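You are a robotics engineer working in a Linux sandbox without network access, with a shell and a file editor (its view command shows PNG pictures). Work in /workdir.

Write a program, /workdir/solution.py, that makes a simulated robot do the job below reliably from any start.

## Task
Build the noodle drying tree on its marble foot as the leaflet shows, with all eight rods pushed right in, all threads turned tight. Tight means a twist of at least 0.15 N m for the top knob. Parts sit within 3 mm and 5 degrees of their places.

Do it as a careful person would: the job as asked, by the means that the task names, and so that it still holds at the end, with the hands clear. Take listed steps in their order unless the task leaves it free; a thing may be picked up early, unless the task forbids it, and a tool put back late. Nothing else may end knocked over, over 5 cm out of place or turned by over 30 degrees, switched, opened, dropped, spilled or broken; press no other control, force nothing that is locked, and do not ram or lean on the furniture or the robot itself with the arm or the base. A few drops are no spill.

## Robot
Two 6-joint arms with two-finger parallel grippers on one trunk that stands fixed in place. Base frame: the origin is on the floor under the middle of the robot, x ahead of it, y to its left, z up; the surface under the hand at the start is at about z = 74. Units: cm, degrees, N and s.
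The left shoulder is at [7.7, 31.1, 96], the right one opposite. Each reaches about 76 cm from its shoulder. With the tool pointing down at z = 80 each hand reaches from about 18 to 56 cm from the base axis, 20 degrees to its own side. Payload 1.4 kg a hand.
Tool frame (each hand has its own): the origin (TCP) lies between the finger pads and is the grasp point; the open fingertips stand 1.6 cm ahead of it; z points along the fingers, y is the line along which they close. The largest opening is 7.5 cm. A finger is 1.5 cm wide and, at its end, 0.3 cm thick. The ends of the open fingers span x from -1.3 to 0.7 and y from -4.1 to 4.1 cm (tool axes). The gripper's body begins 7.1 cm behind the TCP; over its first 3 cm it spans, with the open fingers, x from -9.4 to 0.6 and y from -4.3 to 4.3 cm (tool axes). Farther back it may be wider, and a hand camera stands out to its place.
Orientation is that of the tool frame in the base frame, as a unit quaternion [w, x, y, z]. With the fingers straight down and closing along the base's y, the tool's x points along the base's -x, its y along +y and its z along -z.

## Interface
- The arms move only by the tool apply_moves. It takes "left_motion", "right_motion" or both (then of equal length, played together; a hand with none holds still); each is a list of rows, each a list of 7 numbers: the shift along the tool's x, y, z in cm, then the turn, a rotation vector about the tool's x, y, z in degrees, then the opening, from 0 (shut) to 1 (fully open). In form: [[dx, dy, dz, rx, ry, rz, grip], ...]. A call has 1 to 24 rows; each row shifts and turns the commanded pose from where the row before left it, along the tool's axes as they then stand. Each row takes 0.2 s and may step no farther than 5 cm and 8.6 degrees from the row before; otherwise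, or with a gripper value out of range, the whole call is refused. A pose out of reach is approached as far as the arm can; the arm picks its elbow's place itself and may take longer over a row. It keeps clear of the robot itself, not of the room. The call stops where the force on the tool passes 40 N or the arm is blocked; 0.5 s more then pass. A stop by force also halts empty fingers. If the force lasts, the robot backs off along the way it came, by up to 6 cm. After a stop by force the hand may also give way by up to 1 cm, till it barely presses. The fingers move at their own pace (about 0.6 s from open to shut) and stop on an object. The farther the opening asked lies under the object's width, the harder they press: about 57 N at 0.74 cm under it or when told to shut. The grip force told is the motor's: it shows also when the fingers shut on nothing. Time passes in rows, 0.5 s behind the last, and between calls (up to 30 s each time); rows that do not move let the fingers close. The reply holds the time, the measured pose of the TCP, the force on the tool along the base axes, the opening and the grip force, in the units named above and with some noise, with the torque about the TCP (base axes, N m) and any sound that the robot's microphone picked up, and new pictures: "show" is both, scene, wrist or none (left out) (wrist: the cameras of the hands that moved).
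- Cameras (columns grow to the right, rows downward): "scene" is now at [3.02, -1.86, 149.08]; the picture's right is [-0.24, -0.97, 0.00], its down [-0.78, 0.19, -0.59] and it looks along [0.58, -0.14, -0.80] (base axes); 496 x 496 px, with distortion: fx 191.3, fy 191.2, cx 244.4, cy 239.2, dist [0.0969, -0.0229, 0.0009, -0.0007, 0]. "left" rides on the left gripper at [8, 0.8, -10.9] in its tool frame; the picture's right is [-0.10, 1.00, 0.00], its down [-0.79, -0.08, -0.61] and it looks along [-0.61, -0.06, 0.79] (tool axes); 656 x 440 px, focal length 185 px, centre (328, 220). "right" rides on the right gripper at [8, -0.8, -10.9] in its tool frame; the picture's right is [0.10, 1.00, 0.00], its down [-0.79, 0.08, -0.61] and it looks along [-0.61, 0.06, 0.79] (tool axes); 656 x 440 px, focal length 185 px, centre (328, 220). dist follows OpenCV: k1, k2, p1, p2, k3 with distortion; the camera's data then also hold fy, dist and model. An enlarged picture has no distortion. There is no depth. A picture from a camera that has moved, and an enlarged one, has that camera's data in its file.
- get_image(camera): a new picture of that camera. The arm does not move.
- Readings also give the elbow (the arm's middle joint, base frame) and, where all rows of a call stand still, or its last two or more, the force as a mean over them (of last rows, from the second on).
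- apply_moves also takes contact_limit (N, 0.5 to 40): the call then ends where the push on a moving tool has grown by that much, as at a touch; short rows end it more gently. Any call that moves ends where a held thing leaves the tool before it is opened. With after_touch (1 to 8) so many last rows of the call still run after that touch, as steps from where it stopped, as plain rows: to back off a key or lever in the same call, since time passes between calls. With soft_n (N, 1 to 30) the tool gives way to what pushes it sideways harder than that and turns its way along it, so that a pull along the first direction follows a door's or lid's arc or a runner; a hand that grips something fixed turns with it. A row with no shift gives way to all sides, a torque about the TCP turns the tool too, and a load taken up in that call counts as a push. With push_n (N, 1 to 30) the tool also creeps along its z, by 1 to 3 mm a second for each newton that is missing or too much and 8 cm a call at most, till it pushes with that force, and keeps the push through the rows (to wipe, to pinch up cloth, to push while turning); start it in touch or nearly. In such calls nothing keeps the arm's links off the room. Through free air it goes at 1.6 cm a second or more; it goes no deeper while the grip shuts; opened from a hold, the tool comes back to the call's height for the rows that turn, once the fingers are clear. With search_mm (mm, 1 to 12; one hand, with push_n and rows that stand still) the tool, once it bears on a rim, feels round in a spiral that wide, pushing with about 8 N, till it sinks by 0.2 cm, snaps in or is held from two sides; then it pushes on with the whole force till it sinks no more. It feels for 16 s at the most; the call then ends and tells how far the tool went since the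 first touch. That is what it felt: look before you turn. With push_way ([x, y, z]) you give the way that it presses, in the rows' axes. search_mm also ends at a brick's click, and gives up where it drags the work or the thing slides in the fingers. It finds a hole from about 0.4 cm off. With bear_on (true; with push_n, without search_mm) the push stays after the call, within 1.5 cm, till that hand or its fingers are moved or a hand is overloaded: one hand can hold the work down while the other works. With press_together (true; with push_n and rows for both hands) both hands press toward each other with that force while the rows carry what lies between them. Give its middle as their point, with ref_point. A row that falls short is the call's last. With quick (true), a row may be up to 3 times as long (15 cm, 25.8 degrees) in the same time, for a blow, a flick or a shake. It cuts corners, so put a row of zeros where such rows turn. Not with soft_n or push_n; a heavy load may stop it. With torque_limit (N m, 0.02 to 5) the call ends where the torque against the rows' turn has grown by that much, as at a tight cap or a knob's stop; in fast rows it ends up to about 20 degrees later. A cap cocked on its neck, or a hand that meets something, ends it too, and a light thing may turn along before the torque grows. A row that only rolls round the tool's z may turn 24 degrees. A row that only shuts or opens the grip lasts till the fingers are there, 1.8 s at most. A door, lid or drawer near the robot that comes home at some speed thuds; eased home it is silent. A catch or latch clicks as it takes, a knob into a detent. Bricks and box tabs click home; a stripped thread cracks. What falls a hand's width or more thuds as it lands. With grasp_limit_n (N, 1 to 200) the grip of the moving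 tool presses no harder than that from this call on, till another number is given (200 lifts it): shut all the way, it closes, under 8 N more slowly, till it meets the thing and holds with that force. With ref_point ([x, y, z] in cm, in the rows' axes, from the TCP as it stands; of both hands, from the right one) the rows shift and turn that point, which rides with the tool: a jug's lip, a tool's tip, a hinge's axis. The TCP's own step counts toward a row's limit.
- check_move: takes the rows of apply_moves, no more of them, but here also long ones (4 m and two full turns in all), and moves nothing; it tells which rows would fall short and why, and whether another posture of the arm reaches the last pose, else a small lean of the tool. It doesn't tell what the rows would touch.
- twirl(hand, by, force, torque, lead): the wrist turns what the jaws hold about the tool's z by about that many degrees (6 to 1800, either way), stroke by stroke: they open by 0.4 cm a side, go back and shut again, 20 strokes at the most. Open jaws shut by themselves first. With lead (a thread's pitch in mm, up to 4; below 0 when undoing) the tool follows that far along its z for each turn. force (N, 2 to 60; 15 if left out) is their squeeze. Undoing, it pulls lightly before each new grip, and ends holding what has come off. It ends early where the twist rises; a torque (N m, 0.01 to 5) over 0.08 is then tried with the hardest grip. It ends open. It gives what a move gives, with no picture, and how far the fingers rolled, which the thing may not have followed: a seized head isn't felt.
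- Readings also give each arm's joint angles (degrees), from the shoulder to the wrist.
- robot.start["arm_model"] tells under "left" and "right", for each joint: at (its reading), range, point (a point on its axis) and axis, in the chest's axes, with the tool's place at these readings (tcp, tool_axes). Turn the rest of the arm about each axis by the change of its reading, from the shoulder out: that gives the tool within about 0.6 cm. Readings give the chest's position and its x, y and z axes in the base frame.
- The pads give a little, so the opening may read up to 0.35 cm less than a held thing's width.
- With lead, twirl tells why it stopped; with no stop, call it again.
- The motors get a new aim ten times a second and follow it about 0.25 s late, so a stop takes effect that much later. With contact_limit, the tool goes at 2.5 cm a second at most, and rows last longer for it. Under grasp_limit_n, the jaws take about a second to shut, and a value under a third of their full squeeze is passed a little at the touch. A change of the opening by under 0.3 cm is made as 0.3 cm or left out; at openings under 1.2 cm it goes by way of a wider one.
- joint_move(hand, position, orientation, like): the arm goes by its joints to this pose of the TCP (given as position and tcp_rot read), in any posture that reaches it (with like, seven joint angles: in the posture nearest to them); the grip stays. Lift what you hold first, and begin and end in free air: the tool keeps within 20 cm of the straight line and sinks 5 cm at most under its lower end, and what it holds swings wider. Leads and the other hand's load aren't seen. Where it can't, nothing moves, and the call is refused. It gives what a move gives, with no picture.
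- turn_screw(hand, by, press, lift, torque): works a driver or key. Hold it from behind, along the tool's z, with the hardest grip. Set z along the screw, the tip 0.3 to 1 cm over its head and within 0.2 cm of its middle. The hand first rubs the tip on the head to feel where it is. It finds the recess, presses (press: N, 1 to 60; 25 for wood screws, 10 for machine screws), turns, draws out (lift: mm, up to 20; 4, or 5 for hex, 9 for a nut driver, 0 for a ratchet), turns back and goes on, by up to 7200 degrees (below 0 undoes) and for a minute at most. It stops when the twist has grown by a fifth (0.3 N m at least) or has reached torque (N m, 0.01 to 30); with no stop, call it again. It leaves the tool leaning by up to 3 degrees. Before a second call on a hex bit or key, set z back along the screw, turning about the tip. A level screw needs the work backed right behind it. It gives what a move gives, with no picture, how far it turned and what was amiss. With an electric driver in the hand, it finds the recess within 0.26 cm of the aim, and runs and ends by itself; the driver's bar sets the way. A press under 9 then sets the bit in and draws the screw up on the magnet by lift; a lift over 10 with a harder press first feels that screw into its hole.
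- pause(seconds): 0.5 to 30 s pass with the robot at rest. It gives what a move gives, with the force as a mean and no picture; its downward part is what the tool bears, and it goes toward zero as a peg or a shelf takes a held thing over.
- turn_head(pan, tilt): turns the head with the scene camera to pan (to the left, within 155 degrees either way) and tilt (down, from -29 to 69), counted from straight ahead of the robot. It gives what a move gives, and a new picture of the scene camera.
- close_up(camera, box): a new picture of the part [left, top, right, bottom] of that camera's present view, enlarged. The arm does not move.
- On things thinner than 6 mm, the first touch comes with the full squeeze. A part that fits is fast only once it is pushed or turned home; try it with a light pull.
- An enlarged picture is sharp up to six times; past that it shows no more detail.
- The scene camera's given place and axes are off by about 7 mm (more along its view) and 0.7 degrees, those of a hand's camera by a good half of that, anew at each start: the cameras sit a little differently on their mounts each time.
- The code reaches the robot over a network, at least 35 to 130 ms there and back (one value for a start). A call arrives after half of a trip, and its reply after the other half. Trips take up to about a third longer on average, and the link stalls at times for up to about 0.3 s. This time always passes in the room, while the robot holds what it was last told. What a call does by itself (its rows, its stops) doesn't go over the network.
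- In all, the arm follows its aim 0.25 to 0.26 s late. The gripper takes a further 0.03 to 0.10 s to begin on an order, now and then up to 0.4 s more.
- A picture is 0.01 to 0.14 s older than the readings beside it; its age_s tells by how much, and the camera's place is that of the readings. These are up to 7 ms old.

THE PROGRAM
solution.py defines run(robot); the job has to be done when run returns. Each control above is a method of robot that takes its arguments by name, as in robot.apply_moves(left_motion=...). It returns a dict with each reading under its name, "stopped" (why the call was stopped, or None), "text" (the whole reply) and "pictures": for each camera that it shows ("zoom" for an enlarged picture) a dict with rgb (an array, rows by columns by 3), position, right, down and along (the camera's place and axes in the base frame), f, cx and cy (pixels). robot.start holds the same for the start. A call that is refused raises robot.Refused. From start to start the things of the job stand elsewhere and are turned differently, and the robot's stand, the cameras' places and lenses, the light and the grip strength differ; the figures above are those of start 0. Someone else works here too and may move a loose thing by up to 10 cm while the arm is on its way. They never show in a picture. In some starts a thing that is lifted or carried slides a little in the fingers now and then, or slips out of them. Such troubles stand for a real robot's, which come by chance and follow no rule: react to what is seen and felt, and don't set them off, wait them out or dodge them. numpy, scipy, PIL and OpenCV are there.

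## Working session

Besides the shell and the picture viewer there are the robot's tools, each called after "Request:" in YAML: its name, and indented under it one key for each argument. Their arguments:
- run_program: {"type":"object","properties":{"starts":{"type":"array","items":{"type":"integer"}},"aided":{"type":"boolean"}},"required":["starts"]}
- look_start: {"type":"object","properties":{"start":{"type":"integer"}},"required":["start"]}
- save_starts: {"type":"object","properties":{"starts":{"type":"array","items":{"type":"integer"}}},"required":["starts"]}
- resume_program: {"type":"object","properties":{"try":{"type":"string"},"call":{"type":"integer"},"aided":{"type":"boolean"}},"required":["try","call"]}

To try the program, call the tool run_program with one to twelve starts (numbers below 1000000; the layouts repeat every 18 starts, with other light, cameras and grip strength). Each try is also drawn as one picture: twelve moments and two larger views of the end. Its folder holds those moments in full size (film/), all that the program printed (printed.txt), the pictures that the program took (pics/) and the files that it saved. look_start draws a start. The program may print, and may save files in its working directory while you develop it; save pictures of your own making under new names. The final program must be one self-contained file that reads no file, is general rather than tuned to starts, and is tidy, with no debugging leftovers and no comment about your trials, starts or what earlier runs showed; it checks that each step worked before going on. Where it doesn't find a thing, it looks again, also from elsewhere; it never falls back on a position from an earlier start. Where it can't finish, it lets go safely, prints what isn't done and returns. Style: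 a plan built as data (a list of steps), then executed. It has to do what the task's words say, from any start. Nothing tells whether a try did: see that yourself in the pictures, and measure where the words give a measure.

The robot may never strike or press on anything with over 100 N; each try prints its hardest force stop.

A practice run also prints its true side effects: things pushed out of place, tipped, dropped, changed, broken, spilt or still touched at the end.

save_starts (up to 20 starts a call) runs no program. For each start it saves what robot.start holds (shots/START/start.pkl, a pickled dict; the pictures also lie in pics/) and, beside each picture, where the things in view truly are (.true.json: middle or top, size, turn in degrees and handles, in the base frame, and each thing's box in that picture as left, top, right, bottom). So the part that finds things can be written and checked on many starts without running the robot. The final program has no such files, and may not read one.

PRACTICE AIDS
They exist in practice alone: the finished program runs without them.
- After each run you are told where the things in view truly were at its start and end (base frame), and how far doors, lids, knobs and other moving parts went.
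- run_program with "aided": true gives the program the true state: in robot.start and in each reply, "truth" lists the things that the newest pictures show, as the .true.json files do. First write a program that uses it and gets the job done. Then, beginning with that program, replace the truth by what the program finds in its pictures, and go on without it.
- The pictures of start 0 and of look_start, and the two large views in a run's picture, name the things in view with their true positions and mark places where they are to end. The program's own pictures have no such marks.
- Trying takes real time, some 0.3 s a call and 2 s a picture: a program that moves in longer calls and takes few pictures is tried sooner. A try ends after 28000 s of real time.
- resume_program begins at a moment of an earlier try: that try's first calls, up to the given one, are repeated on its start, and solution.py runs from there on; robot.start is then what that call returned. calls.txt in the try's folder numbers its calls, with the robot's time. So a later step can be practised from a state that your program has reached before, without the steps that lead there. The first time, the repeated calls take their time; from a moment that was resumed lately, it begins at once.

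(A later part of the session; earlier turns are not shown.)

```bash
cd /workdir; cat dev/head.py src/a_geom.py src/b_shape.py src/c_parts.py
```

```text
import contextlib
import functools
import itertools
from dataclasses import dataclass, field

import cv2
import numpy as np
from scipy.optimize import least_squares
from scipy.spatial import ConvexHull, KDTree
from scipy.spatial.distance import cdist
from scipy.spatial.transform import Rotation
# ---------------------------------------------------------------- geometry

X, Y, Z = np.eye(3)


def unit(v):
    v = np.asarray(v, float)
    return v / np.maximum(np.linalg.norm(v, axis=-1, keepdims=True), 1e-12)


def rot(degrees):
    """Rotation matrix of a rotation vector given in degrees."""
    return cv2.Rodrigues(np.radians(np.asarray(degrees, float)))[0]


def rotvec(R):
    return np.degrees(Rotation.from_matrix(R[:3, :3]).as_rotvec())


def pose(p=(0, 0, 0), R=None):
    T = np.eye(4)
    T[:3, 3] = p
    if R is not None:
        T[:3, :3] = R[:3, :3]
    return T


def shift(x=0.0, y=0.0, z=0.0):
    return pose((x, y, z))


def turn(axis, degrees):
    return pose(R=rot(np.asarray(axis, float) * degrees))


def inv(T):
    return pose(-T[:3, :3].T @ T[:3, 3], T[:3, :3].T)


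def apply(T, points):
    return np.asarray(points, float) @ T[:3, :3].T + T[:3, 3]


def nudged(T, d):
    """T shifted by d[:3] and turned about its own origin by d[3:], in the outer axes."""
    return pose(T[:3, 3] + d[:3], rot(d[3:6]) @ T[:3, :3])


def offset(T, base):
    """The nudge that takes base to T."""
    return np.r_[T[:3, 3] - base[:3, 3], rotvec(T[:3, :3] @ base[:3, :3].T)]


def frame(p, z, x=X):
    """Pose at p with its z axis along z and its x axis as near to x as can be."""
    z = unit(z)
    if np.linalg.norm(np.cross(z, x)) < 1e-6:
        x = np.roll(x, 1)
    y = unit(np.cross(z, x))
    return pose(p, np.column_stack([np.cross(y, z), y, z]))


def heading(v):
    return float(np.degrees(np.arctan2(v[1], v[0])))


def level(degrees):
    return np.array([np.cos(np.radians(degrees)), np.sin(np.radians(degrees)), 0.0])


def angle(a, b):
    return float(np.degrees(np.arccos(np.clip(unit(a) @ unit(b), -1, 1))))


def wrap(degrees, period=360.0):
    return (degrees + period / 2) % period - period / 2


def norm(v):
    return float(np.linalg.norm(v))


def twice(T):
    """The rotation of T, for both halves of a nudge."""
    return np.kron(np.eye(2), T[:3, :3])


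def doubt(shifts, turns, axes=np.eye(3)):
    """Covariance of a nudge, from standard deviations in cm and degrees along some axes."""
    deviations = np.r_[np.broadcast_to(shifts, 3), np.broadcast_to(turns, 3)]
    return twice(axes) @ np.diag(deviations ** 2.0) @ twice(axes).T


def firmness(shifts, turns, axes=np.eye(3)):
    """The inverse of that covariance; a deviation may be infinite."""
    return doubt(1 / np.asarray(shifts, float), 1 / np.asarray(turns, float), axes)
# ---------------------------------------------------------------- shapes

class Convex:
    """The convex hull of some points, as planes."""

    def __init__(self, points):
        self.points = np.asarray(points, float)
        planes = np.unique(ConvexHull(self.points).equations.round(6), axis=0)
        self.normals, self.offsets = planes[:, :3], planes[:, 3]
        self.low, self.high = self.points.min(axis=0), self.points.max(axis=0)

    def hides(self, points, eye, grow):
        """Which of the points it hides from the eye, when grown by so much."""
        start = points @ self.normals.T + self.offsets - grow
        rate = (eye - points) @ self.normals.T
        cross = -start / np.where(np.abs(rate) < 1e-9, 1e-9, rate)
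        enter = np.where(rate < 0, cross, 0).max(axis=1)
        leave = np.where(rate >= 0, cross, 1).min(axis=1)
        return np.maximum(enter, 0) < np.minimum(leave, 1)

    def distance(self, points):
        return (points @ self.normals.T + self.offsets).max(axis=-1)


def square(side, centre=(0, 0), degrees=0.0):
    corners = [level(degrees + 45 + 90 * k)[:2] * side / np.sqrt(2) for k in range(4)]
    return np.array(corners) + centre


def circle(radius, count=16):
    return np.array([level(360 * k / count)[:2] * radius for k in range(count)])


def at_height(outline, z):
    return np.column_stack([outline, np.full(len(outline), float(z))])


def block(xs, ys, zs):
    return Convex(list(itertools.product(xs, ys, zs)))


class Shape:
    """A rigid thing as the cameras see it: points on its edges, round flanks, solid pieces."""

    def __init__(self, spacing=0.15, bare=False):
        self.spacing, self.bare = spacing, bare
        self.edges, self.creased = np.zeros((0, 4, 3)), np.zeros(0, bool)
        self.flanks = np.zeros((0, 3))
        self.solids, self.core, self.slabs, self.bore = [], None, [], None

    def add(self, rows, sharp=True):
        """Take in edge points as rows of point, tangent and the normals of the two faces."""
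        self.edges = np.concatenate([self.edges, rows])
        self.creased = np.r_[self.creased, [sharp and row[2] @ row[3] < 0.85 for row in rows]]
        return self

    def edge(self, a, b, face, other_face):
        count = max(2, int(norm(b - a) / self.spacing))
        self.add([[a + (b - a) * (k + 0.5) / count, unit(b - a), unit(face), unit(other_face)]
                  for k in range(count)])

    def prism(self, outline, low, high, ends=(True, True), hollow=False):
        """The edges of an upright prism, or of a hole of that form."""
        for a, b, c in zip(outline, np.roll(outline, -1, 0), np.roll(outline, -2, 0)):
            bottom, top = at_height([a, b, c], low), at_height([a, b, c], high)
            side, following = np.cross(np.diff(top, axis=0), Z) * (-1 if hollow else 1)
            if high > low:
                self.edge(bottom[1], top[1], side, following)
            if ends[0]:
                self.edge(bottom[0], bottom[1], side, -Z)
            if ends[1]:
                self.edge(top[0], top[1], side, Z)
        return self

    def tower(self, profile):
        """A square body about z from (side, height) points."""
        rings = [at_height(square(side), z) for side, z in profile]
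        bands = [np.cross(np.roll(a, -1, 0) - a, b - a) for a, b in zip(rings, rings[1:])]
        faces = [[-Z] * 4] + bands + [[Z] * 4]
        for k, ring in enumerate(rings):
            for j in range(4):
                self.edge(ring[j], ring[(j + 1) % 4], faces[k][j], faces[k + 1][j])
        for a, b, band in zip(rings, rings[1:], bands):
            if b[0, 2] > a[0, 2]:
                self.solids.append(Convex(np.vstack([a, b])))
                for j in range(4):
                    self.edge(a[j], b[j], band[j - 1], band[j])
        return self

    def solid(self, outline, low, high):
        self.solids.append(Convex(np.vstack([at_height(outline, low), at_height(outline, high)])))
        return self

    def walls(self, outline, hole, low, high):
        """Solid pieces between an outline and a square hole in it."""
        self.bore = Convex(np.vstack([at_height(hole, low), at_height(hole, high)]))
        for a, b in zip(hole, np.roll(hole, -1, 0)):
            out = unit(a + b - 2 * hole.mean(axis=0))
            depth = (outline - a) @ out
            points = list(outline[depth > 0])
            for p, q, u, v in zip(outline, np.roll(outline, -1, 0), depth, np.roll(depth, -1)):
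                if u * v < 0:
                    points.append(p + (q - p) * u / (u - v))
            self.solid(np.array(points), low, high)
        return self

    def ring(self, T, radius, slopes, sharp=True):
        """A circular edge about T's z between two faces, given as (outward, upward) normals."""
        rows, count = [], max(28, int(6 * radius / self.spacing))
        for k in range(count):
            out = level(360 * k / count)
            faces = [unit(out * r + Z * z) for r, z in slopes]
            rows.append(np.array([out * radius, np.cross(Z, out), *faces]) @ T[:3, :3].T)
            rows[-1][0] += T[:3, 3]
        return self.add(rows, sharp)

    def lathe(self, profile, rims=()):
        """A round body about z from (radius, height) points, with sharp edges at the named ones."""
        profile = np.array(profile, float)
        steps = np.diff(profile, axis=0)
        faces = [(0, -1)] + [(dz, -dr) for dr, dz in steps] + [(0, 1)]
        for k, (r, z) in enumerate(profile):
            self.ring(shift(z=z), r, faces[k:k + 2], k in rims)
        for (r, z), (dr, dz) in zip(profile, steps):
            if dz > 0:
                count = max(1, int(dz / self.spacing))
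                part = (np.arange(count) + 0.5) / count
                rows = np.column_stack([r + dr * part, z + dz * part, np.full(count, dr / dz)])
                self.flanks = np.vstack([self.flanks, rows])
                self.solids.append(Convex(np.vstack([at_height(circle(r), z),
                                                     at_height(circle(r + dr), z + dz)])))
        return self

    def slab(self, x, y, halves, top):
        """Note a flat top on which things may lie."""
        self.slabs.append((shift(x, y, top), halves))
        return self

    def outline(self, eye):
        """Points and tangents of the edges that face an eye given in the shape's own frame."""
        points, tangents, first, second = self.edges.transpose(1, 0, 2)
        sight = unit(eye - points)
        facing = np.sort([(sight * first).sum(1), (sight * second).sum(1)], axis=0)
        shown = (facing[1] > 0) & ((facing[0] <= 0) | ((facing[0] > 0.1) & self.creased))
        points, tangents = [points[shown]], [tangents[shown]]
        radius, height, slope = self.flanks.T
        cosine = (radius + slope * (eye[2] - height)) / max(norm(eye[:2]), 1e-6)
        real = np.abs(cosine) < 0.97
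        for side in (-1, 1):
            phi = np.arctan2(eye[1], eye[0]) + side * np.arccos(cosine[real])
            out = np.column_stack([np.cos(phi), np.sin(phi), 0 * phi])
            points.append(out * radius[real, None] + height[real, None] * Z)
            tangents.append(unit(out * slope[real, None] + Z))
        return np.vstack(points), np.vstack(tangents)

    def showing(self, T, eye):
        """The part of that outline which the shape at T does not hide itself."""
        points, tangents = self.outline(apply(inv(T), eye))
        keep = slice(None) if self.bare else ~self.hides(T, apply(T, points), eye, -0.015)
        return points[keep], tangents[keep]

    def hides(self, T, points, eye, grow):
        back = inv(T)
        points, eye = apply(back, points), apply(back, eye)
        hidden, sights = np.zeros(len(points), bool), unit(points - eye)
        for solid in self.solids:
            aside = np.linalg.norm(np.cross(sights, (solid.low + solid.high) / 2 - eye), axis=1)
            near = aside < norm(solid.high - solid.low) / 2 + 2 * abs(grow)
            if near.any():
                hidden[near] |= solid.hides(points[near], eye, grow)
        return hidden

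    def lit(self, T, points, eye):
        """Which of the shape's own points are not seen through its bore, where it is too dark."""
        return ~self.bore.hides(points, apply(inv(T), eye), -0.02) if self.bore else np.ones(len(points), bool)

    def corners(self):
        return np.vstack([solid.points for solid in self.solids])

    def filling(self):
        """Points inside the piece that has the thing's colour."""
        solids, rng = self.core or self.solids, np.random.default_rng(0)
        sizes = np.array([norm(solid.high - solid.low) for solid in solids])
        picks = [solids[k].points for k in rng.choice(len(solids), 50, p=sizes / sizes.sum())]
        return np.array([rng.dirichlet(np.full(len(p), 1.5 / len(p))) @ p * 0.85 + 0.15 * p.mean(axis=0) for p in picks])

    def middle(self):
        points = np.vstack([solid.points for solid in self.core or self.solids])
        return (points.min(axis=0) + points.max(axis=0)) / 2
# ---------------------------------------------------------------- the parts and the hand

TABLE = 74.0
FOOT_HEIGHT, POST_HOLE_DEPTH, STICK_HOLE_DEPTH = 3.2, 2.4, 2.2
STICK_HOLE, STICK_LENGTH = (5.0, -5.0), 14.0
SHOULDER, POST_TOP, POST_LENGTH = 15.2, 23.7, 24.9
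HUB_HEIGHT, SPACER_HEIGHT, KNOB_HEIGHT = 2.6, 3.4, 3.4
ROD_LENGTH, HUB_RADIUS = 14.0, 3.0
RACK = [frame((-ROD_LENGTH / 2, 3.4 * (k - 3.5), 1.3), X, Z) for k in range(8)]
RESTS = {'rod': ('rod board', RACK),
         'stick': ('post board', [frame((-1.6 - 7 * way, 4.5, 1.3), way * X, Z) for way in (1, -1)])}


def foot_shape():
    """Origin in the middle of the top face."""
    shape = Shape(0.3).prism(square(15), -FOOT_HEIGHT, 0)
    shape.walls(square(15), square(2.48), -FOOT_HEIGHT, 0).slab(0, 0, (7.5, 7.5), 0)
    shape.slab(0, 0, (1.24, 1.24), 0).slab(*STICK_HOLE, (0.55, 0.55), 0)
    shape.spacing = 0.12
    shape.prism(square(2.48), -POST_HOLE_DEPTH, 0, (False, True), hollow=True)
    return shape.prism(square(1.09, STICK_HOLE), -STICK_HOLE_DEPTH, 0, (False, True), hollow=True)


def stick_shape():
    """Origin at the blue end."""
    shape = Shape(0.12).tower([(0.69, 0), (1, 0.3), (1, STICK_LENGTH)]).prism(square(1), 11, 11, (True, False))
    shape.core = Shape().solid(square(0.8), 0, 11).solids
    return shape


def post_shape():
    """Origin at the thick end."""
    profile = [(2, 0), (2.4, 0.3), (2.4, SHOULDER), (1.6, SHOULDER), (1.6, POST_TOP - 0.3), (1.2, POST_TOP)]
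    return Shape(0.15).tower(profile).lathe([(0.36, POST_TOP), (0.36, POST_LENGTH)], rims=(1,))


def hub_shape(hole_turn):
    """Origin in the middle of the underside; the rods' holes face along x and y."""
    outline = np.array([apply(turn(Z, 90 * k), (3, y, 0))[:2] for k in range(4) for y in (-1.8, 1.8)])
    hole = square(1.66, degrees=hole_turn)
    shape = Shape(0.15).prism(outline, 0, HUB_HEIGHT).prism(hole, 0, HUB_HEIGHT, hollow=True)
    for k in range(4):
        mouth = frame(level(90 * k) * 3 + Z * HUB_HEIGHT / 2, level(90 * k))
        shape.ring(mouth, 0.52, [(0, 1), (0, -1)])
    return shape.walls(outline, hole, 0, HUB_HEIGHT)


def spacer_shape():
    shape = Shape(0.1).prism(square(2.57), 0, SPACER_HEIGHT)
    shape.prism(square(1.67), 0, SPACER_HEIGHT, hollow=True)
    return shape.walls(square(2.57), square(1.67), 0, SPACER_HEIGHT)


def knob_shape():
    profile = [(1.39, 0), (1.39, 1.3), (1.69, 2.0), (1.59, 2.8), (0.89, KNOB_HEIGHT)]
    return Shape(0.08).lathe(profile, rims=(0, 4)).ring(np.eye(4), 0.44, [(0, -1), (0, 1)])


def rod_shape():
    profile = [(0.37, 0), (0.5, 0.15), (0.5, ROD_LENGTH - 0.15), (0.37, ROD_LENGTH)]
    return Shape(0.2).lathe(profile, rims=(0, 3))


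def board_shape(length, width, bars):
    """Origin in the middle of the top face; bars run along y, given as (x, y, length, height)."""
    outline = square(1) * (length, width)
    shape = Shape(0.5).prism(outline, -1, 0).solid(outline, -1, 0).slab(0, 0, (length / 2, width / 2), 0)
    shape.core = shape.solids[:1]
    for x, y, span, height in bars:
        shape.solid(square(1) * (0.85, span) + (x, y), 0, height).slab(x, y, (0.42, span / 2), min(height, 0.8))
    return shape


def leaflet_shape(width=42.0, back=0.42):
    """Origin in the middle of the lower edge; it leans back along x. Only its lowest strip is drawn."""
    def sheet(height):
        return np.array([(0, -1, 0), (back, -1, 1), (back, 1, 1), (0, 1, 0)]) * (height, width / 2, height)

    shape, front, strip = Shape(0.4, bare=True), np.array([-1, 0, back]), sheet(5)
    for k in (0, 2, 3):
        shape.edge(strip[k], strip[(k + 1) % 4], front, -front)
    shape.core, shape.solids = ([Convex(np.vstack([sheet(h), sheet(h) + 0.3 * X]))] for h in (5, 27))
    return shape


SHAPES = {'post board': board_shape(29, 26, [(-6.1, 4.5, 3, 0.8), (2.9, 4.5, 3, 0.8), (6.7, 10, 4, 0.4)]),
          'rod board': board_shape(19, 28, [(x, 0, 26.4, 1.25) for x in (-5, 5)]),
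          'leaflet': leaflet_shape(), 'foot': foot_shape(), 'stick': stick_shape(), 'post': post_shape(),
          'dark hub': hub_shape(0), 'spacer': spacer_shape(), 'red hub': hub_shape(45),
          'knob': knob_shape(), 'rod': rod_shape()}


def kind_of(name):
    return name.rstrip(' 0123456789')


def shape_of(name):
    return SHAPES[kind_of(name)]


PLATE = Shape().solid(square(1) * (24.7, 87) + (3.65, 0), 79, 85.3)
OPEN = 7.5
FINGER_SECTIONS = [(1.6, -0.6, 0, 0.3), (0.9, -1.0, 0, 0.4), (-1.1, -2.8, 0.05, 0.75),
                   (-4.0, -5.6, 0.2, 1.95), (-6.5, -9.4, 0.3, 2.9)]
FINGER_EDGES = [((0.58, 0.33, 1.2), (0.59, 0.70, -0.9)), ((0.63, 1.03, -1.9), (0.64, 2.16, -4.6)),
                ((-0.95, -0.04, 0.9), (-4.15, 0.16, -2.6)), ((0.58, 0.04, 1.6), (0.58, 0.18, 1.6))]


@functools.cache
def gripper_shape(gap):
    """The gripper in the tool frame: the fingers' outlines and all that blocks a view."""
    shape = Shape(0.12, bare=True)
    for side in (-1, 1):
        for a, b in np.add(FINGER_EDGES, (0, gap / 2, 0)) * (1, side, 1):
            shape.edge(a, b, X - Z, Z - X)
        for pair in zip(FINGER_SECTIONS, FINGER_SECTIONS[1:]):
            shape.solids.append(Convex([(x, side * (gap / 2 + y), z) for z, back, *ys in pair
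                                        for x in (back, 0.65) for y in ys]))
    half = max(4.3, gap / 2 + 2.9)
    shape.solids.append(block((-9.4, 0.65), (-half, half), (-9.8, -6.3)))
    shape.solids.append(block((-7.4, -1.4), (-3, 3), (-22, -9.8)))
    return shape
```

```bash
cd /workdir; cat src/c_view.py src/c_wfind.py
```

```text
# ---------------------------------------------------------------- pictures and edge fitting

DIRECTIONS, SURE = 12, 255
# Hue and its leeway in degrees, least and most saturation, most brightness.
COLOURS = {'red': (0, 13, 0.45, 1, 1), 'brown': (19, 13, 0.3, 1, 0.82), 'wood': (39, 23, 0.1, 1, 1),
           'blue': (212, 22, 0.3, 1, 1), 'green': (128, 45, 0.08, 1, 1), 'pale': (0, 180, 0, 0.33, 1)}
TABLE_COLOUR = np.array([0.81, 1.0, 0.83])


def direction_of(normals):
    return np.round(np.arctan2(normals[:, 1], normals[:, 0]) / np.pi * DIRECTIONS).astype(int) % DIRECTIONS


class View:
    """A picture, the pose of its camera and the things that may stand in its way."""

    def __init__(self, picture, camera, name=None, gains=1.0):
        self.rgb, self.gains = np.ascontiguousarray(picture['rgb']), gains
        self.f, self.centre = picture['f'], np.array([picture['cx'], picture['cy']]) - 0.5
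        self.camera, self.name, self.screens, self.crossed = camera, name, [], set()
        self.size = np.array(self.rgb.shape[1::-1])
        self.bend, self.slopes, self.maps, self.tints = np.eye(4), {}, {}, {}
        self.blanked = np.zeros(self.rgb.shape[:2], bool)

    def project(self, points):
        local = apply(inv(self.camera), points)
        return local[..., :2] / np.maximum(local[..., 2:], 0.5) * self.f + self.centre

    def ray(self, pixel):
        local = np.concatenate([(pixel - self.centre) / self.f, np.ones_like(pixel[..., :1])], -1)
        return unit(local @ self.camera[:3, :3].T)

    def at_level(self, pixel, z):
        ray, eye = self.ray(np.asarray(pixel, float)), self.camera[:3, 3]
        return eye + ray * (z - eye[2]) / ray[..., 2:]

    def inside(self, pixels, margin=3):
        return np.all((pixels > margin) & (pixels < self.size - 1 - margin), axis=-1)

    def slope(self, blur):
        """The picture's gradients along columns and rows, in lightness and two colour axes."""
        if blur not in self.slopes:
            smooth = cv2.GaussianBlur(self.rgb.astype(np.float32), (0, 0), blur)
            mix = np.array([[0.33, 0.34, 0.33], [0.9, -0.9, 0], [0.4, 0.4, -0.8]], np.float32)
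            tones = np.log(smooth + 35) @ mix.T * (100 * blur)
            self.slopes[blur] = [cv2.Sobel(tones, -1, *order, scale=1 / 8)
                                 for order in ((1, 0), (0, 1))]
        return self.slopes[blur]

    def strength(self, pixels, normals, blur, along=(0,)):
        """How clearly an edge with the given normal runs through each pixel (rows of pixels)."""
        nx, ny = normals[..., 0, None], normals[..., 1, None]
        tangents = normals[..., ::-1] * (-1, 1)
        gx = gy = 0
        for step in along:
            at = (pixels + tangents * step).astype(np.float32)
            columns, rows = (cv2.remap(s, at, None, cv2.INTER_LINEAR) for s in self.slope(blur))
            gx, gy = gx + columns / len(along), gy + rows / len(along)
        across = np.linalg.norm(gx * nx + gy * ny, axis=-1)
        return np.maximum(across - np.linalg.norm(gy * nx - gx * ny, axis=-1), 0)

    def evidence(self, reach):
        """For each direction of normals: how surely, up to SURE, a sharp edge runs within reach of each pixel."""
        if reach in self.maps:
            return self.maps[reach]
        if reach:
            disc = cv2.getStructuringElement(cv2.MORPH_ELLIPSE, (2 * reach + 1,) * 2)
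            maps = np.array([cv2.blur(cv2.dilate(m, disc), (reach | 1,) * 2) for m in self.evidence(0)])
        else:
            (gx, gy), maps = self.slope(1.0), []
            for k in range(DIRECTIONS):
                nx, ny = map(float, level(180 * k / DIRECTIONS)[:2])
                ys, xs = np.mgrid[-4:5, -4:5]
                line = np.maximum(1 - np.abs(xs * nx + ys * ny), 0) * (np.hypot(xs, ys) < 4.5)
                across, along = (np.sqrt(cv2.transform(cv2.filter2D(g, -1, line / line.sum()) ** 2, np.ones((1, 3))))
                                 for g in (cv2.addWeighted(gx, nx, gy, ny, 0), cv2.addWeighted(gy, nx, gx, -ny, 0)))
                ridges = cv2.morphologyEx(np.maximum(across - along, 0), cv2.MORPH_TOPHAT, np.ones((7, 7)))
                maps.append(ridges ** 2)
            grain = max(1.3 ** 2, 12 * float(np.percentile([m[::5, ::5] for m in maps], 80)))
            maps = np.array([np.uint8(SURE * m / (m + grain) + 0.5) for m in maps])
        self.maps[reach] = maps
        return maps

    def blank(self, mask, directions=None):
        """Leave a part of the picture, or its edges of some directions, out of further searches."""
        self.maps = {0: self.evidence(0)}
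        for k in range(DIRECTIONS) if directions is None else directions:
            self.maps[0][k % DIRECTIONS][mask] = round(0.3 * SURE)
        self.blanked |= mask & (directions is None)

    def tint(self, colour):
        """Where the picture has a colour."""
        if colour not in self.tints:
            balanced = np.minimum(cv2.blur(self.rgb, (3, 3)) * np.float32(self.gains / 255), 1)
            hue, saturation, brightness = cv2.split(cv2.cvtColor(balanced, cv2.COLOR_RGB2HSV))
            middle, width, least, most, brightest = COLOURS[colour]
            mask = (np.abs(wrap(hue - middle)) <= width) & (brightness <= brightest)
            mask &= (saturation >= least) & (saturation <= most)
            self.tints[colour] = mask & ~(self.tint('green') & (saturation > 0.15)) if colour == 'pale' else mask
        return self.tints[colour]

    def hidden(self, points):
        hidden = np.zeros(len(points), bool)
        for screen, place, grow in self.screens:
            hidden |= screen.hides(place, points, self.camera[:3, 3], grow)
        return hidden

    def visible(self, shape, T):
        """The edge points of a shape at T that show in this picture, with their tangents."""
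        points, tangents = shape.showing(T, self.camera[:3, 3])
        keep = self.inside(self.project(apply(T, points)))
        keep[keep] = ~self.hidden(apply(T, points[keep]))
        return points[keep], tangents[keep]

    def trace(self, T, points, tangents):
        """Pixels of edge points and the edges' normals there."""
        pixels = self.project(apply(T, points))
        run = unit(self.project(apply(T, points + 0.01 * tangents)) - pixels)
        return pixels, run[:, ::-1] * (1, -1)

    def rates(self, T, points, normals):
        """Pixels that edge points move along their normals for each unit of a nudge of T."""
        world = apply(T, points)
        local = apply(inv(self.camera), world)
        push = np.column_stack([normals, -(normals * local[:, :2]).sum(1) / local[:, 2]])
        push = (push * self.f / local[:, 2:]) @ self.camera[:3, :3].T
        return np.hstack([push, np.radians(np.cross(world - T[:3, 3], push))])


def nearest_edges(view, pixels, normals, reach):
    """Distance along each normal to the likeliest edge, and a weight for it."""
    span = int(np.ceil(2.5 * reach)) + 1
    steps = np.arange(-span, span + 1.0)
    lines = pixels[:, None] + normals[:, None] * steps[:, None]
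    blur = 1.0 if reach < 5 else 1.8
    power = view.strength(lines, normals[:, None], blur, (-2, 0, 2))
    left, mid, right = power[:, :-2], power[:, 1:-1], power[:, 2:]
    peak = (mid > left) & (mid >= right)
    place = steps[1:-1] + 0.5 * (left - right) / np.minimum(left - 2 * mid + right, -1e-6) * peak
    weight = peak * mid ** 2 / (mid ** 2 + 2.0 ** 2)
    liking = weight * mid ** 0.3 * np.exp(-0.5 * (place / reach) ** 2)
    rows, best = np.arange(len(pixels)), liking.argmax(axis=1)
    return place[rows, best], weight[rows, best]


@dataclass
class Fit:
    pose: np.ndarray
    information: np.ndarray
    support: float
    count: int


def refine(views, shape, T, prior, belief, reaches=(8, 5, 3, 2, 1.2, 1.0)):
    """Fit a shape's pose to the edges in the views, starting at T and drawn toward prior."""
    information, support, count = np.zeros((6, 6)), 0.0, 0
    for reach in reaches:
        rates, gaps, weights = [], [], []
        for view in views:
            points, tangents = view.visible(shape, T)
            if len(points):
                pixels, normals = view.trace(T, points, tangents)
                gap, weight = nearest_edges(view, pixels, normals, reach)
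                rates.append(view.rates(T, points, normals))
                gaps.append(gap)
                weights.append(weight)
        if not rates:
            return Fit(T, np.zeros((6, 6)), 0.0, 0)
        rates, gaps, weights = np.vstack(rates), np.concatenate(gaps), np.concatenate(weights)
        step, drift, count = np.zeros(6), offset(T, prior), len(gaps)
        for _ in range(4):
            trust = weights / (1 + ((gaps - rates @ step) / (0.7 * reach)) ** 2) ** 2
            scaled = rates * (trust * min(0.25, 25 / count) / (0.5 * reach) ** 2)[:, None]
            information = scaled.T @ rates
            step = np.linalg.solve(information + belief, scaled.T @ gaps - belief @ drift)
        T = nudged(T, step)
        support = float(np.mean(weights * np.exp(-0.5 * ((gaps - rates @ step) / 1.2) ** 2)))
    return Fit(T, information, support, count)


def spread(count, most):
    return np.linspace(0, count - 1, min(count, most)).astype(int)


def promising(view, shape, prior, cov, tries):
    """A few poses near a prior at which the picture bears the shape's edges out best."""
    points, tangents = view.visible(shape, prior)
    some = spread(len(points), 120)
    normals = view.trace(prior, points[some], tangents[some])[1]
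    rates, arms = view.rates(prior, points[some], normals), points[some] @ prior[:3, :3].T
    metric, belief, rng = rates.T @ rates / len(some), np.linalg.inv(cov), np.random.default_rng(0)
    width = np.sqrt(np.trace(metric @ cov))
    if width < 1.5:
        return [prior]

    def scores(nudges, reach):
        turns = Rotation.from_rotvec(nudges[:, 3:], degrees=True).as_matrix()
        pixels = view.project(arms @ turns.transpose(0, 2, 1) + (prior[:3, 3] + nudges[:, None, :3]))
        columns, rows = np.clip(np.round(pixels).astype(int), 0, view.size - 1).transpose(2, 0, 1)
        found = view.evidence(reach)[direction_of(normals), rows, columns].mean(axis=1) / SURE
        return found - 0.003 * ((nudges @ belief) * nudges).sum(axis=1)

    def best_apart(nudges, reach, count):
        nudges, kept = nudges[np.argsort(-scores(nudges, reach))[:1000]], []
        while len(nudges) and len(kept) < count:
            kept.append(nudges[0])
            nudges = nudges[(((nudges - nudges[0]) @ metric) * (nudges - nudges[0])).sum(axis=1) > reach ** 2]
        return np.array(kept)

    reaches = [reach for reach in (10, 5, 3, 2) if reach < max(width / 1.5, 2.5)]
    nudges = rng.multivariate_normal(np.zeros(6), 1.7 * cov, 4000)
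    for wider, reach in zip(reaches, reaches[1:] + [1]):
        kept = best_apart(nudges, wider, 6 * wider)
        near = rng.multivariate_normal(np.zeros(6), np.linalg.inv(2 * belief + 4 * metric / wider ** 2), 100)
        nudges = (kept[:, None] + np.vstack([near, np.zeros(6)])).reshape(-1, 6)
    return [nudged(prior, d) for d in best_apart(nudges, 1, tries)]


def locate(view, shape, prior, cov, tries=3):
    """The best fit of a shape within about three standard deviations of a prior pose."""
    if len(view.visible(shape, prior)[0]) < 8:
        return Fit(prior, np.zeros((6, 6)), 0.0, 0)
    belief = np.linalg.inv(cov)
    fits = [refine([view], shape, T, prior, belief, (3, 2, 1.2, 1.0)) for T in promising(view, shape, prior, cov, tries)]
    return max(fits, key=lambda f: f.support - 0.003 * offset(f.pose, prior) @ belief @ offset(f.pose, prior))


def unbiased(fit, prior, cov):
    """The fit with the prior's pull taken out, for a filter that holds that prior itself."""
    pull = np.linalg.solve(cov, offset(fit.pose, prior))
    step = np.linalg.solve(fit.information + 0.05 * np.linalg.inv(cov), pull)
    return Fit(nudged(fit.pose, step), fit.information, fit.support, fit.count)
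# ---------------------------------------------------------------- finding things in a picture

SCALE = 12.0    # pixels to the cm in a view from above
# For each kind: its colour, and how it may lie as (tilt, spins about its own axis, span of headings).
SLIGHT_SPINS = tuple(range(0, 90, 6))
HUB_LIES = [(0, (0,), 90), (16, SLIGHT_SPINS, 360), (90, (0, 45), 180)]
LOOKS = {'post board': ('wood', [(0, (0,), 180)]), 'rod board': ('wood', [(0, (0,), 180)]),
         'leaflet': ('pale', [(0, (0,), 120)]), 'foot': ('pale', [(0, (0,), 360)]),
         'stick': ('blue', [(90, (0,), 360)]), 'post': ('wood', [(90, (0,), 360)]),
         'dark hub': ('brown', HUB_LIES), 'red hub': ('red', HUB_LIES),
         'spacer': ('wood', [(0, (0,), 90), (25, SLIGHT_SPINS[::2], 360), (90, (0,), 180), (70, (0,), 360)]),
         'knob': ('brown', [(0, (0,), 1), (25, (0,), 360), (78, (0,), 360), (140, (0,), 360), (180, (0,), 1)]),
         'rod': ('wood', [(90, (0,), 180)])}
# How a part may lean on something else after a fall.
HUB_LEANS = [(tilt, (0, 45), 360) for tilt in (32, 46, 60, 75)]
LEANS = {'dark hub': HUB_LEANS, 'red hub': HUB_LEANS,
         'spacer': [(48, (0,), 360), (90, (18, 72), 180), (90, (36, 54), 180)],
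         'knob': [(tilt, (0,), 360) for tilt in (55, 100, 120, 160)]}
LENGTHS = {'stick': STICK_LENGTH, 'post': POST_LENGTH, 'rod': ROD_LENGTH}
BOARDS = ('post board', 'rod board')
STANDING = ('foot', *BOARDS, 'leaflet')


def view_from_above(views, low, high):
    """Pictures from one viewpoint, joined into one that looks straight down on a part of the table."""
    eye = views[0].camera[:3, 3]
    size = np.round((np.asarray(high) - low) * SCALE).astype(int)[::-1]
    picture = {'rgb': np.zeros((size[1], size[0], 3), np.uint8), 'f': SCALE * (eye[2] - TABLE),
               'cx': (high[1] - eye[1]) * SCALE, 'cy': (high[0] - eye[0]) * SCALE}
    plan = View(picture, frame(eye, -Z, -Y), views[0].name, views[0].gains)
    plan.bend, plan.blanked[:] = inv(views[0].camera) @ plan.camera, True
    for view in views:
        lenses = [np.array([[v.f, 0, v.centre[0]], [0, v.f, v.centre[1]], [0, 0, 1]]) for v in (view, plan)]
        warp = lenses[1] @ plan.bend[:3, :3].T @ np.linalg.inv(lenses[0])
        seen = cv2.warpPerspective(np.ones(view.rgb.shape[:2], np.uint8), warp, size, flags=cv2.INTER_NEAREST)
        seen = cv2.erode(seen, np.ones((9, 9))) > 0
        smooth = cv2.GaussianBlur(view.rgb, (0, 0), max(0.1, 0.4 * (view.f / plan.f - 1)))
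        plan.rgb[seen], plan.blanked[seen] = cv2.warpPerspective(smooth, warp, size, flags=cv2.INTER_CUBIC)[seen], False
    return plan


def filled(view, polygons, grow=0):
    """A mask of the convex hulls of some groups of pixels."""
    mask = np.zeros(view.rgb.shape[:2], np.uint8)
    for pixels in polygons:
        cv2.fillConvexPoly(mask, cv2.convexHull(np.clip(np.round(pixels), -1e4, 1e4).astype(np.int32)), 1)
    return cv2.dilate(mask, np.ones((2 * grow + 1,) * 2)) > 0


def table_top(view):
    """The mask of the green table with all that lies on it."""
    green = cv2.morphologyEx(view.tint('green').astype(np.uint8), cv2.MORPH_OPEN, np.ones((25, 25)))
    return filled(view, [np.argwhere(green[::4, ::4])[:, ::-1] * 4] if green.any() else [])


def footprint(view, name, T, grow):
    return filled(view, [view.project(apply(T, solid.points)) for solid in shape_of(name).solids], grow)


def cross_out(view, name, T):
    """Blank what a known thing accounts for; where parts may lie on it, only its rims."""
    if not shape_of(name).slabs:
        view.blank(footprint(view, name, T, 2))
    for top, halves in shape_of(name).slabs:
        rim = apply(T @ top, at_height(square(2) * halves, 0))
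        rim = view.project(np.stack([rim, at_height(rim[:, :2], TABLE)], axis=1))
        for sides in ((0, 1), (2, 3)), ((1, 2), (3, 0)):
            strips = [np.vstack([rim[a], rim[b]]) for a, b in sides]
            k = direction_of(strips[0][2:3] - strips[0][:1])[0] + DIRECTIONS // 2
            view.blank(filled(view, strips, 3), (k - 1, k, k + 1))


def candidates(view, kind, lie, colour, allowed, count):
    """Rough poses at which a thing, lying in one way, best matches edges and colour from above."""
    shape, (tilt, spins, span) = SHAPES[kind], lie
    corners = shape.corners() - shape.middle
    radius = min(np.linalg.norm(corners, axis=1).max(), 20)
    reach = 3 if radius < 6 else 4 if radius < 9 else 6
    step, stride = np.degrees(1.4 * reach / SCALE / radius), 2 * reach // 3
    if len(spins) > 2:
        turns = [rot(level(way) * tilt) @ rot(Z * spin) for way in range(0, span, 45) for spin in spins]
    else:
        ways = np.arange(-span / 2, span / 2, step)
        turns = [rot(Z * way) @ rot(Y * tilt) @ rot(Z * spin) for way in ways for spin in spins]
    edges, tints = view.evidence(reach).reshape(-1), colour.astype(np.float32)
    patch = int(SCALE * (radius if kind in BOARDS else min(radius, 6)))
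    near = cv2.blur(tints, (patch, patch)) > (0.08 if kind in ('stick', 'rod') else 0.3)
    spots = np.argwhere((allowed & near)[::stride, ::stride])[:, ::-1] * stride
    tiles = np.unique(spots // (0.25 * view.f), axis=0, return_inverse=True)[1].ravel()
    flat, eye, found = np.array([1, view.size[0]]), view.camera[:3, 3], []
    # A part may lie on a board; a big thing may seem nearer or farther while the camera's place is unsure.
    lifts = np.array([0, -1, 1]) * (eye[2] - TABLE) / 28 if kind in STANDING else [0.7]
    for here, R, lift in itertools.product([spots[tiles == tile] for tile in np.unique(tiles)], turns, lifts):
        height, centre = TABLE + lift - (corners @ R[2]).min(), here.mean(axis=0)
        T = pose(view.at_level(centre, height), R) @ pose(-shape.middle)
        inner = apply(T, shape.filling[shape.lit(T, shape.filling, eye)])
        fill = np.round(view.project(inner) - centre).astype(int) @ flat
        share = tints.take((here @ flat)[:, None] + fill, mode='clip').mean(axis=1)
        here, share = here[share > 0.45], share[share > 0.45]
        if len(here):
            points, tangents = shape.showing(T, eye)
            lit = np.flatnonzero(shape.lit(T, points, eye))
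            some = lit[spread(len(lit), 70)]
            pixels, normals = view.trace(T, points[some], tangents[some])
            rim = np.round(pixels - centre).astype(int) @ flat + direction_of(normals) * tints.size
            scores = edges.take((here @ flat)[:, None] + rim, mode='clip').mean(axis=1) * share ** 0.5
            place = view.at_level(here[scores.argmax()], height)
            found.append((scores.max(), pose(place, R) @ pose(-shape.middle)))
    found = [T for _, T in sorted(found, key=lambda f: -f[0])]
    elsewhere = [T for T in found[count:] if norm(apply(T, shape.middle) - apply(found[0], shape.middle)) > radius]
    return found[:count] + elsewhere[:count // 2]


def lowered(view, kind, T, room, onto_parts=False):
    """A pose moved along the line of sight till the thing rests on what is under it."""
    middle = apply(T, SHAPES[kind].middle)
    sight = unit(middle - view.camera[:3, 3])
    shifts = np.arange(-4.5, 4, 0.05)[:, None] * sight / -sight[2]
    points = apply(T, part_points(kind))
    sunk = room.height(points[spread(len(points), 150)] + shifts[:, None]) < -0.3
    if onto_parts:
        ends = apply(T, np.outer((0, LENGTHS[kind]), Z))
        near = room.points[within(room.points, ends.min(axis=0), ends.max(axis=0), 4.5)]
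        sunk |= len(near) and from_segments(near[None], ends[0] + shifts, ends[1] + shifts) < 0.22
    return pose(shifts[max(0, sunk.argmax() - 6)]) @ T


def tipped(view, kind, T, room):
    """The pose of a long part that shows along the same line, tipped over whatever it lies across."""
    middle = apply(T, SHAPES[kind].middle)
    axis = unit(np.cross(T[:3, 2], middle - view.camera[:3, 3]))
    poses = [lowered(view, kind, pose(middle, rot(axis * tip)) @ pose(-middle) @ T, room, onto_parts=True)
             for tip in np.arange(-24, 24.1, 1.5)]
    return min(poses, key=lambda T: apply(T, SHAPES[kind].middle)[2])


def slid(view, kind, T):
    """The pose of a long part along the same line, either way round, that a picture bears out best."""
    ways = np.eye(4), shift(z=LENGTHS[kind]) @ turn(Y, 180)
    poses = [T @ way @ shift(z=z) for way in ways for z in np.arange(-3.6, 3.7, 0.12)]
    return max(poses, key=lambda T: mark_for(view, kind, T)[0])


def lying_doubt(kind, T, across, height, tilt, yaw):
    """The doubt about a thing on the table, given for its middle."""
    carry = lever(-T[:3, :3] @ SHAPES[kind].middle)
    return carry @ doubt((across, across, height), (tilt, tilt, yaw)) @ carry.T


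def lies_flat(T):
    return np.abs(T[2, :3]).max() > np.cos(np.radians(5))


def tilt_doubt(kind, T):
    return 0.4 if kind in STANDING else 1.5 if lies_flat(T) else 6.0


def mark_for(view, kind, T):
    """How well edges and colour bear a pose out, from 0 to 1, and how many pixels of its edges show."""
    shape, eye = SHAPES[kind], view.camera[:3, 3]
    points, tangents = view.visible(shape, T)
    lit, inner = shape.lit(T, points, eye), apply(T, shape.filling[shape.lit(T, shape.filling, eye)])
    showing = view.inside(view.project(inner)) & ~view.hidden(inner)
    if lit.sum() < 12 or showing.mean() < 0.4:
        return 0.0, 0
    columns, rows = np.round(view.project(inner[showing])).astype(int).T
    share = np.mean(view.tint(LOOKS[kind][0])[rows, columns] & ~view.blanked[rows, columns])
    if kind not in STANDING:    # a piece of a part's outline is matched by much else
        share *= len(points) / len(shape.showing(T, eye)[0])
    pixels, normals = view.trace(T, points[lit], tangents[lit])
    edges = view.evidence(0)[(direction_of(normals), *np.round(pixels).astype(int).T[::-1])] / SURE
    lengths = np.hypot(*(view.project(apply(T, points[lit] + shape.spacing * tangents[lit])) - pixels).T)
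    return float(np.average(edges, weights=lengths) * share ** 0.5), lengths.sum()


@dataclass(order=True)
class Sighting:
    """A pose with its mark, and its rank among others for the same thing."""
    rank: float = -np.inf
    mark: float = 0.0
    pose: np.ndarray = field(default=None, compare=False)


def sighting(view, kind, T):
    """Fit a thing near a rough pose."""
    belief = np.linalg.inv(lying_doubt(kind, T, 0.4, 1.2 if kind in STANDING else 0.6, tilt_doubt(kind, T), 4))
    fineness = view.f / norm(T[:3, 3] - view.camera[:3, 3]) / SCALE * (2 if kind in STANDING else 1)
    reaches = [reach for reach in (12, 7, 4, 2.5) if reach < 5.5 * fineness] + [1.5, 1]
    T = refine([view], SHAPES[kind], T, T, belief, reaches).pose
    mark, length = mark_for(view, kind, T)
    plain = lies_flat(T) or kind in LENGTHS
    return Sighting((mark - 0.35) * length ** 0.5 * (1 if plain else 0.85), mark, T)


def search(plan, kind, allowed, room, sharp=None, guesses=()):
    """The best sighting of a kind of thing in a view from above.

    The poses are judged in the sharp view, if there is one, along with any guesses.
    """
    (tint, lies), view, best = LOOKS[kind], sharp or plan, Sighting()
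    colour = plan.tint(tint) & ~plan.blanked
    for T in guesses:
        T = locate(view, SHAPES[kind], T, lying_doubt(kind, T, 0.5, 0.2, 1, 3)).pose
        best = max(best, sighting(view, kind, T))
    for lie in lies + LEANS.get(kind, []):
        if lie in lies or best.mark < 0.85:
            for T in candidates(plan, kind, lie, colour, allowed, 8 if len(lies) == 1 else 4):
                best = max(best, sighting(view, kind, T if kind in STANDING else lowered(plan, kind, T, room)))
    for _ in range(2 if kind in LENGTHS and best.mark > 0.3 else 0):
        best = max(best, sighting(view, kind, slid(view, kind, best.pose)))
        best = max(best, sighting(view, kind, tipped(view, kind, best.pose, room)))
    return best
```

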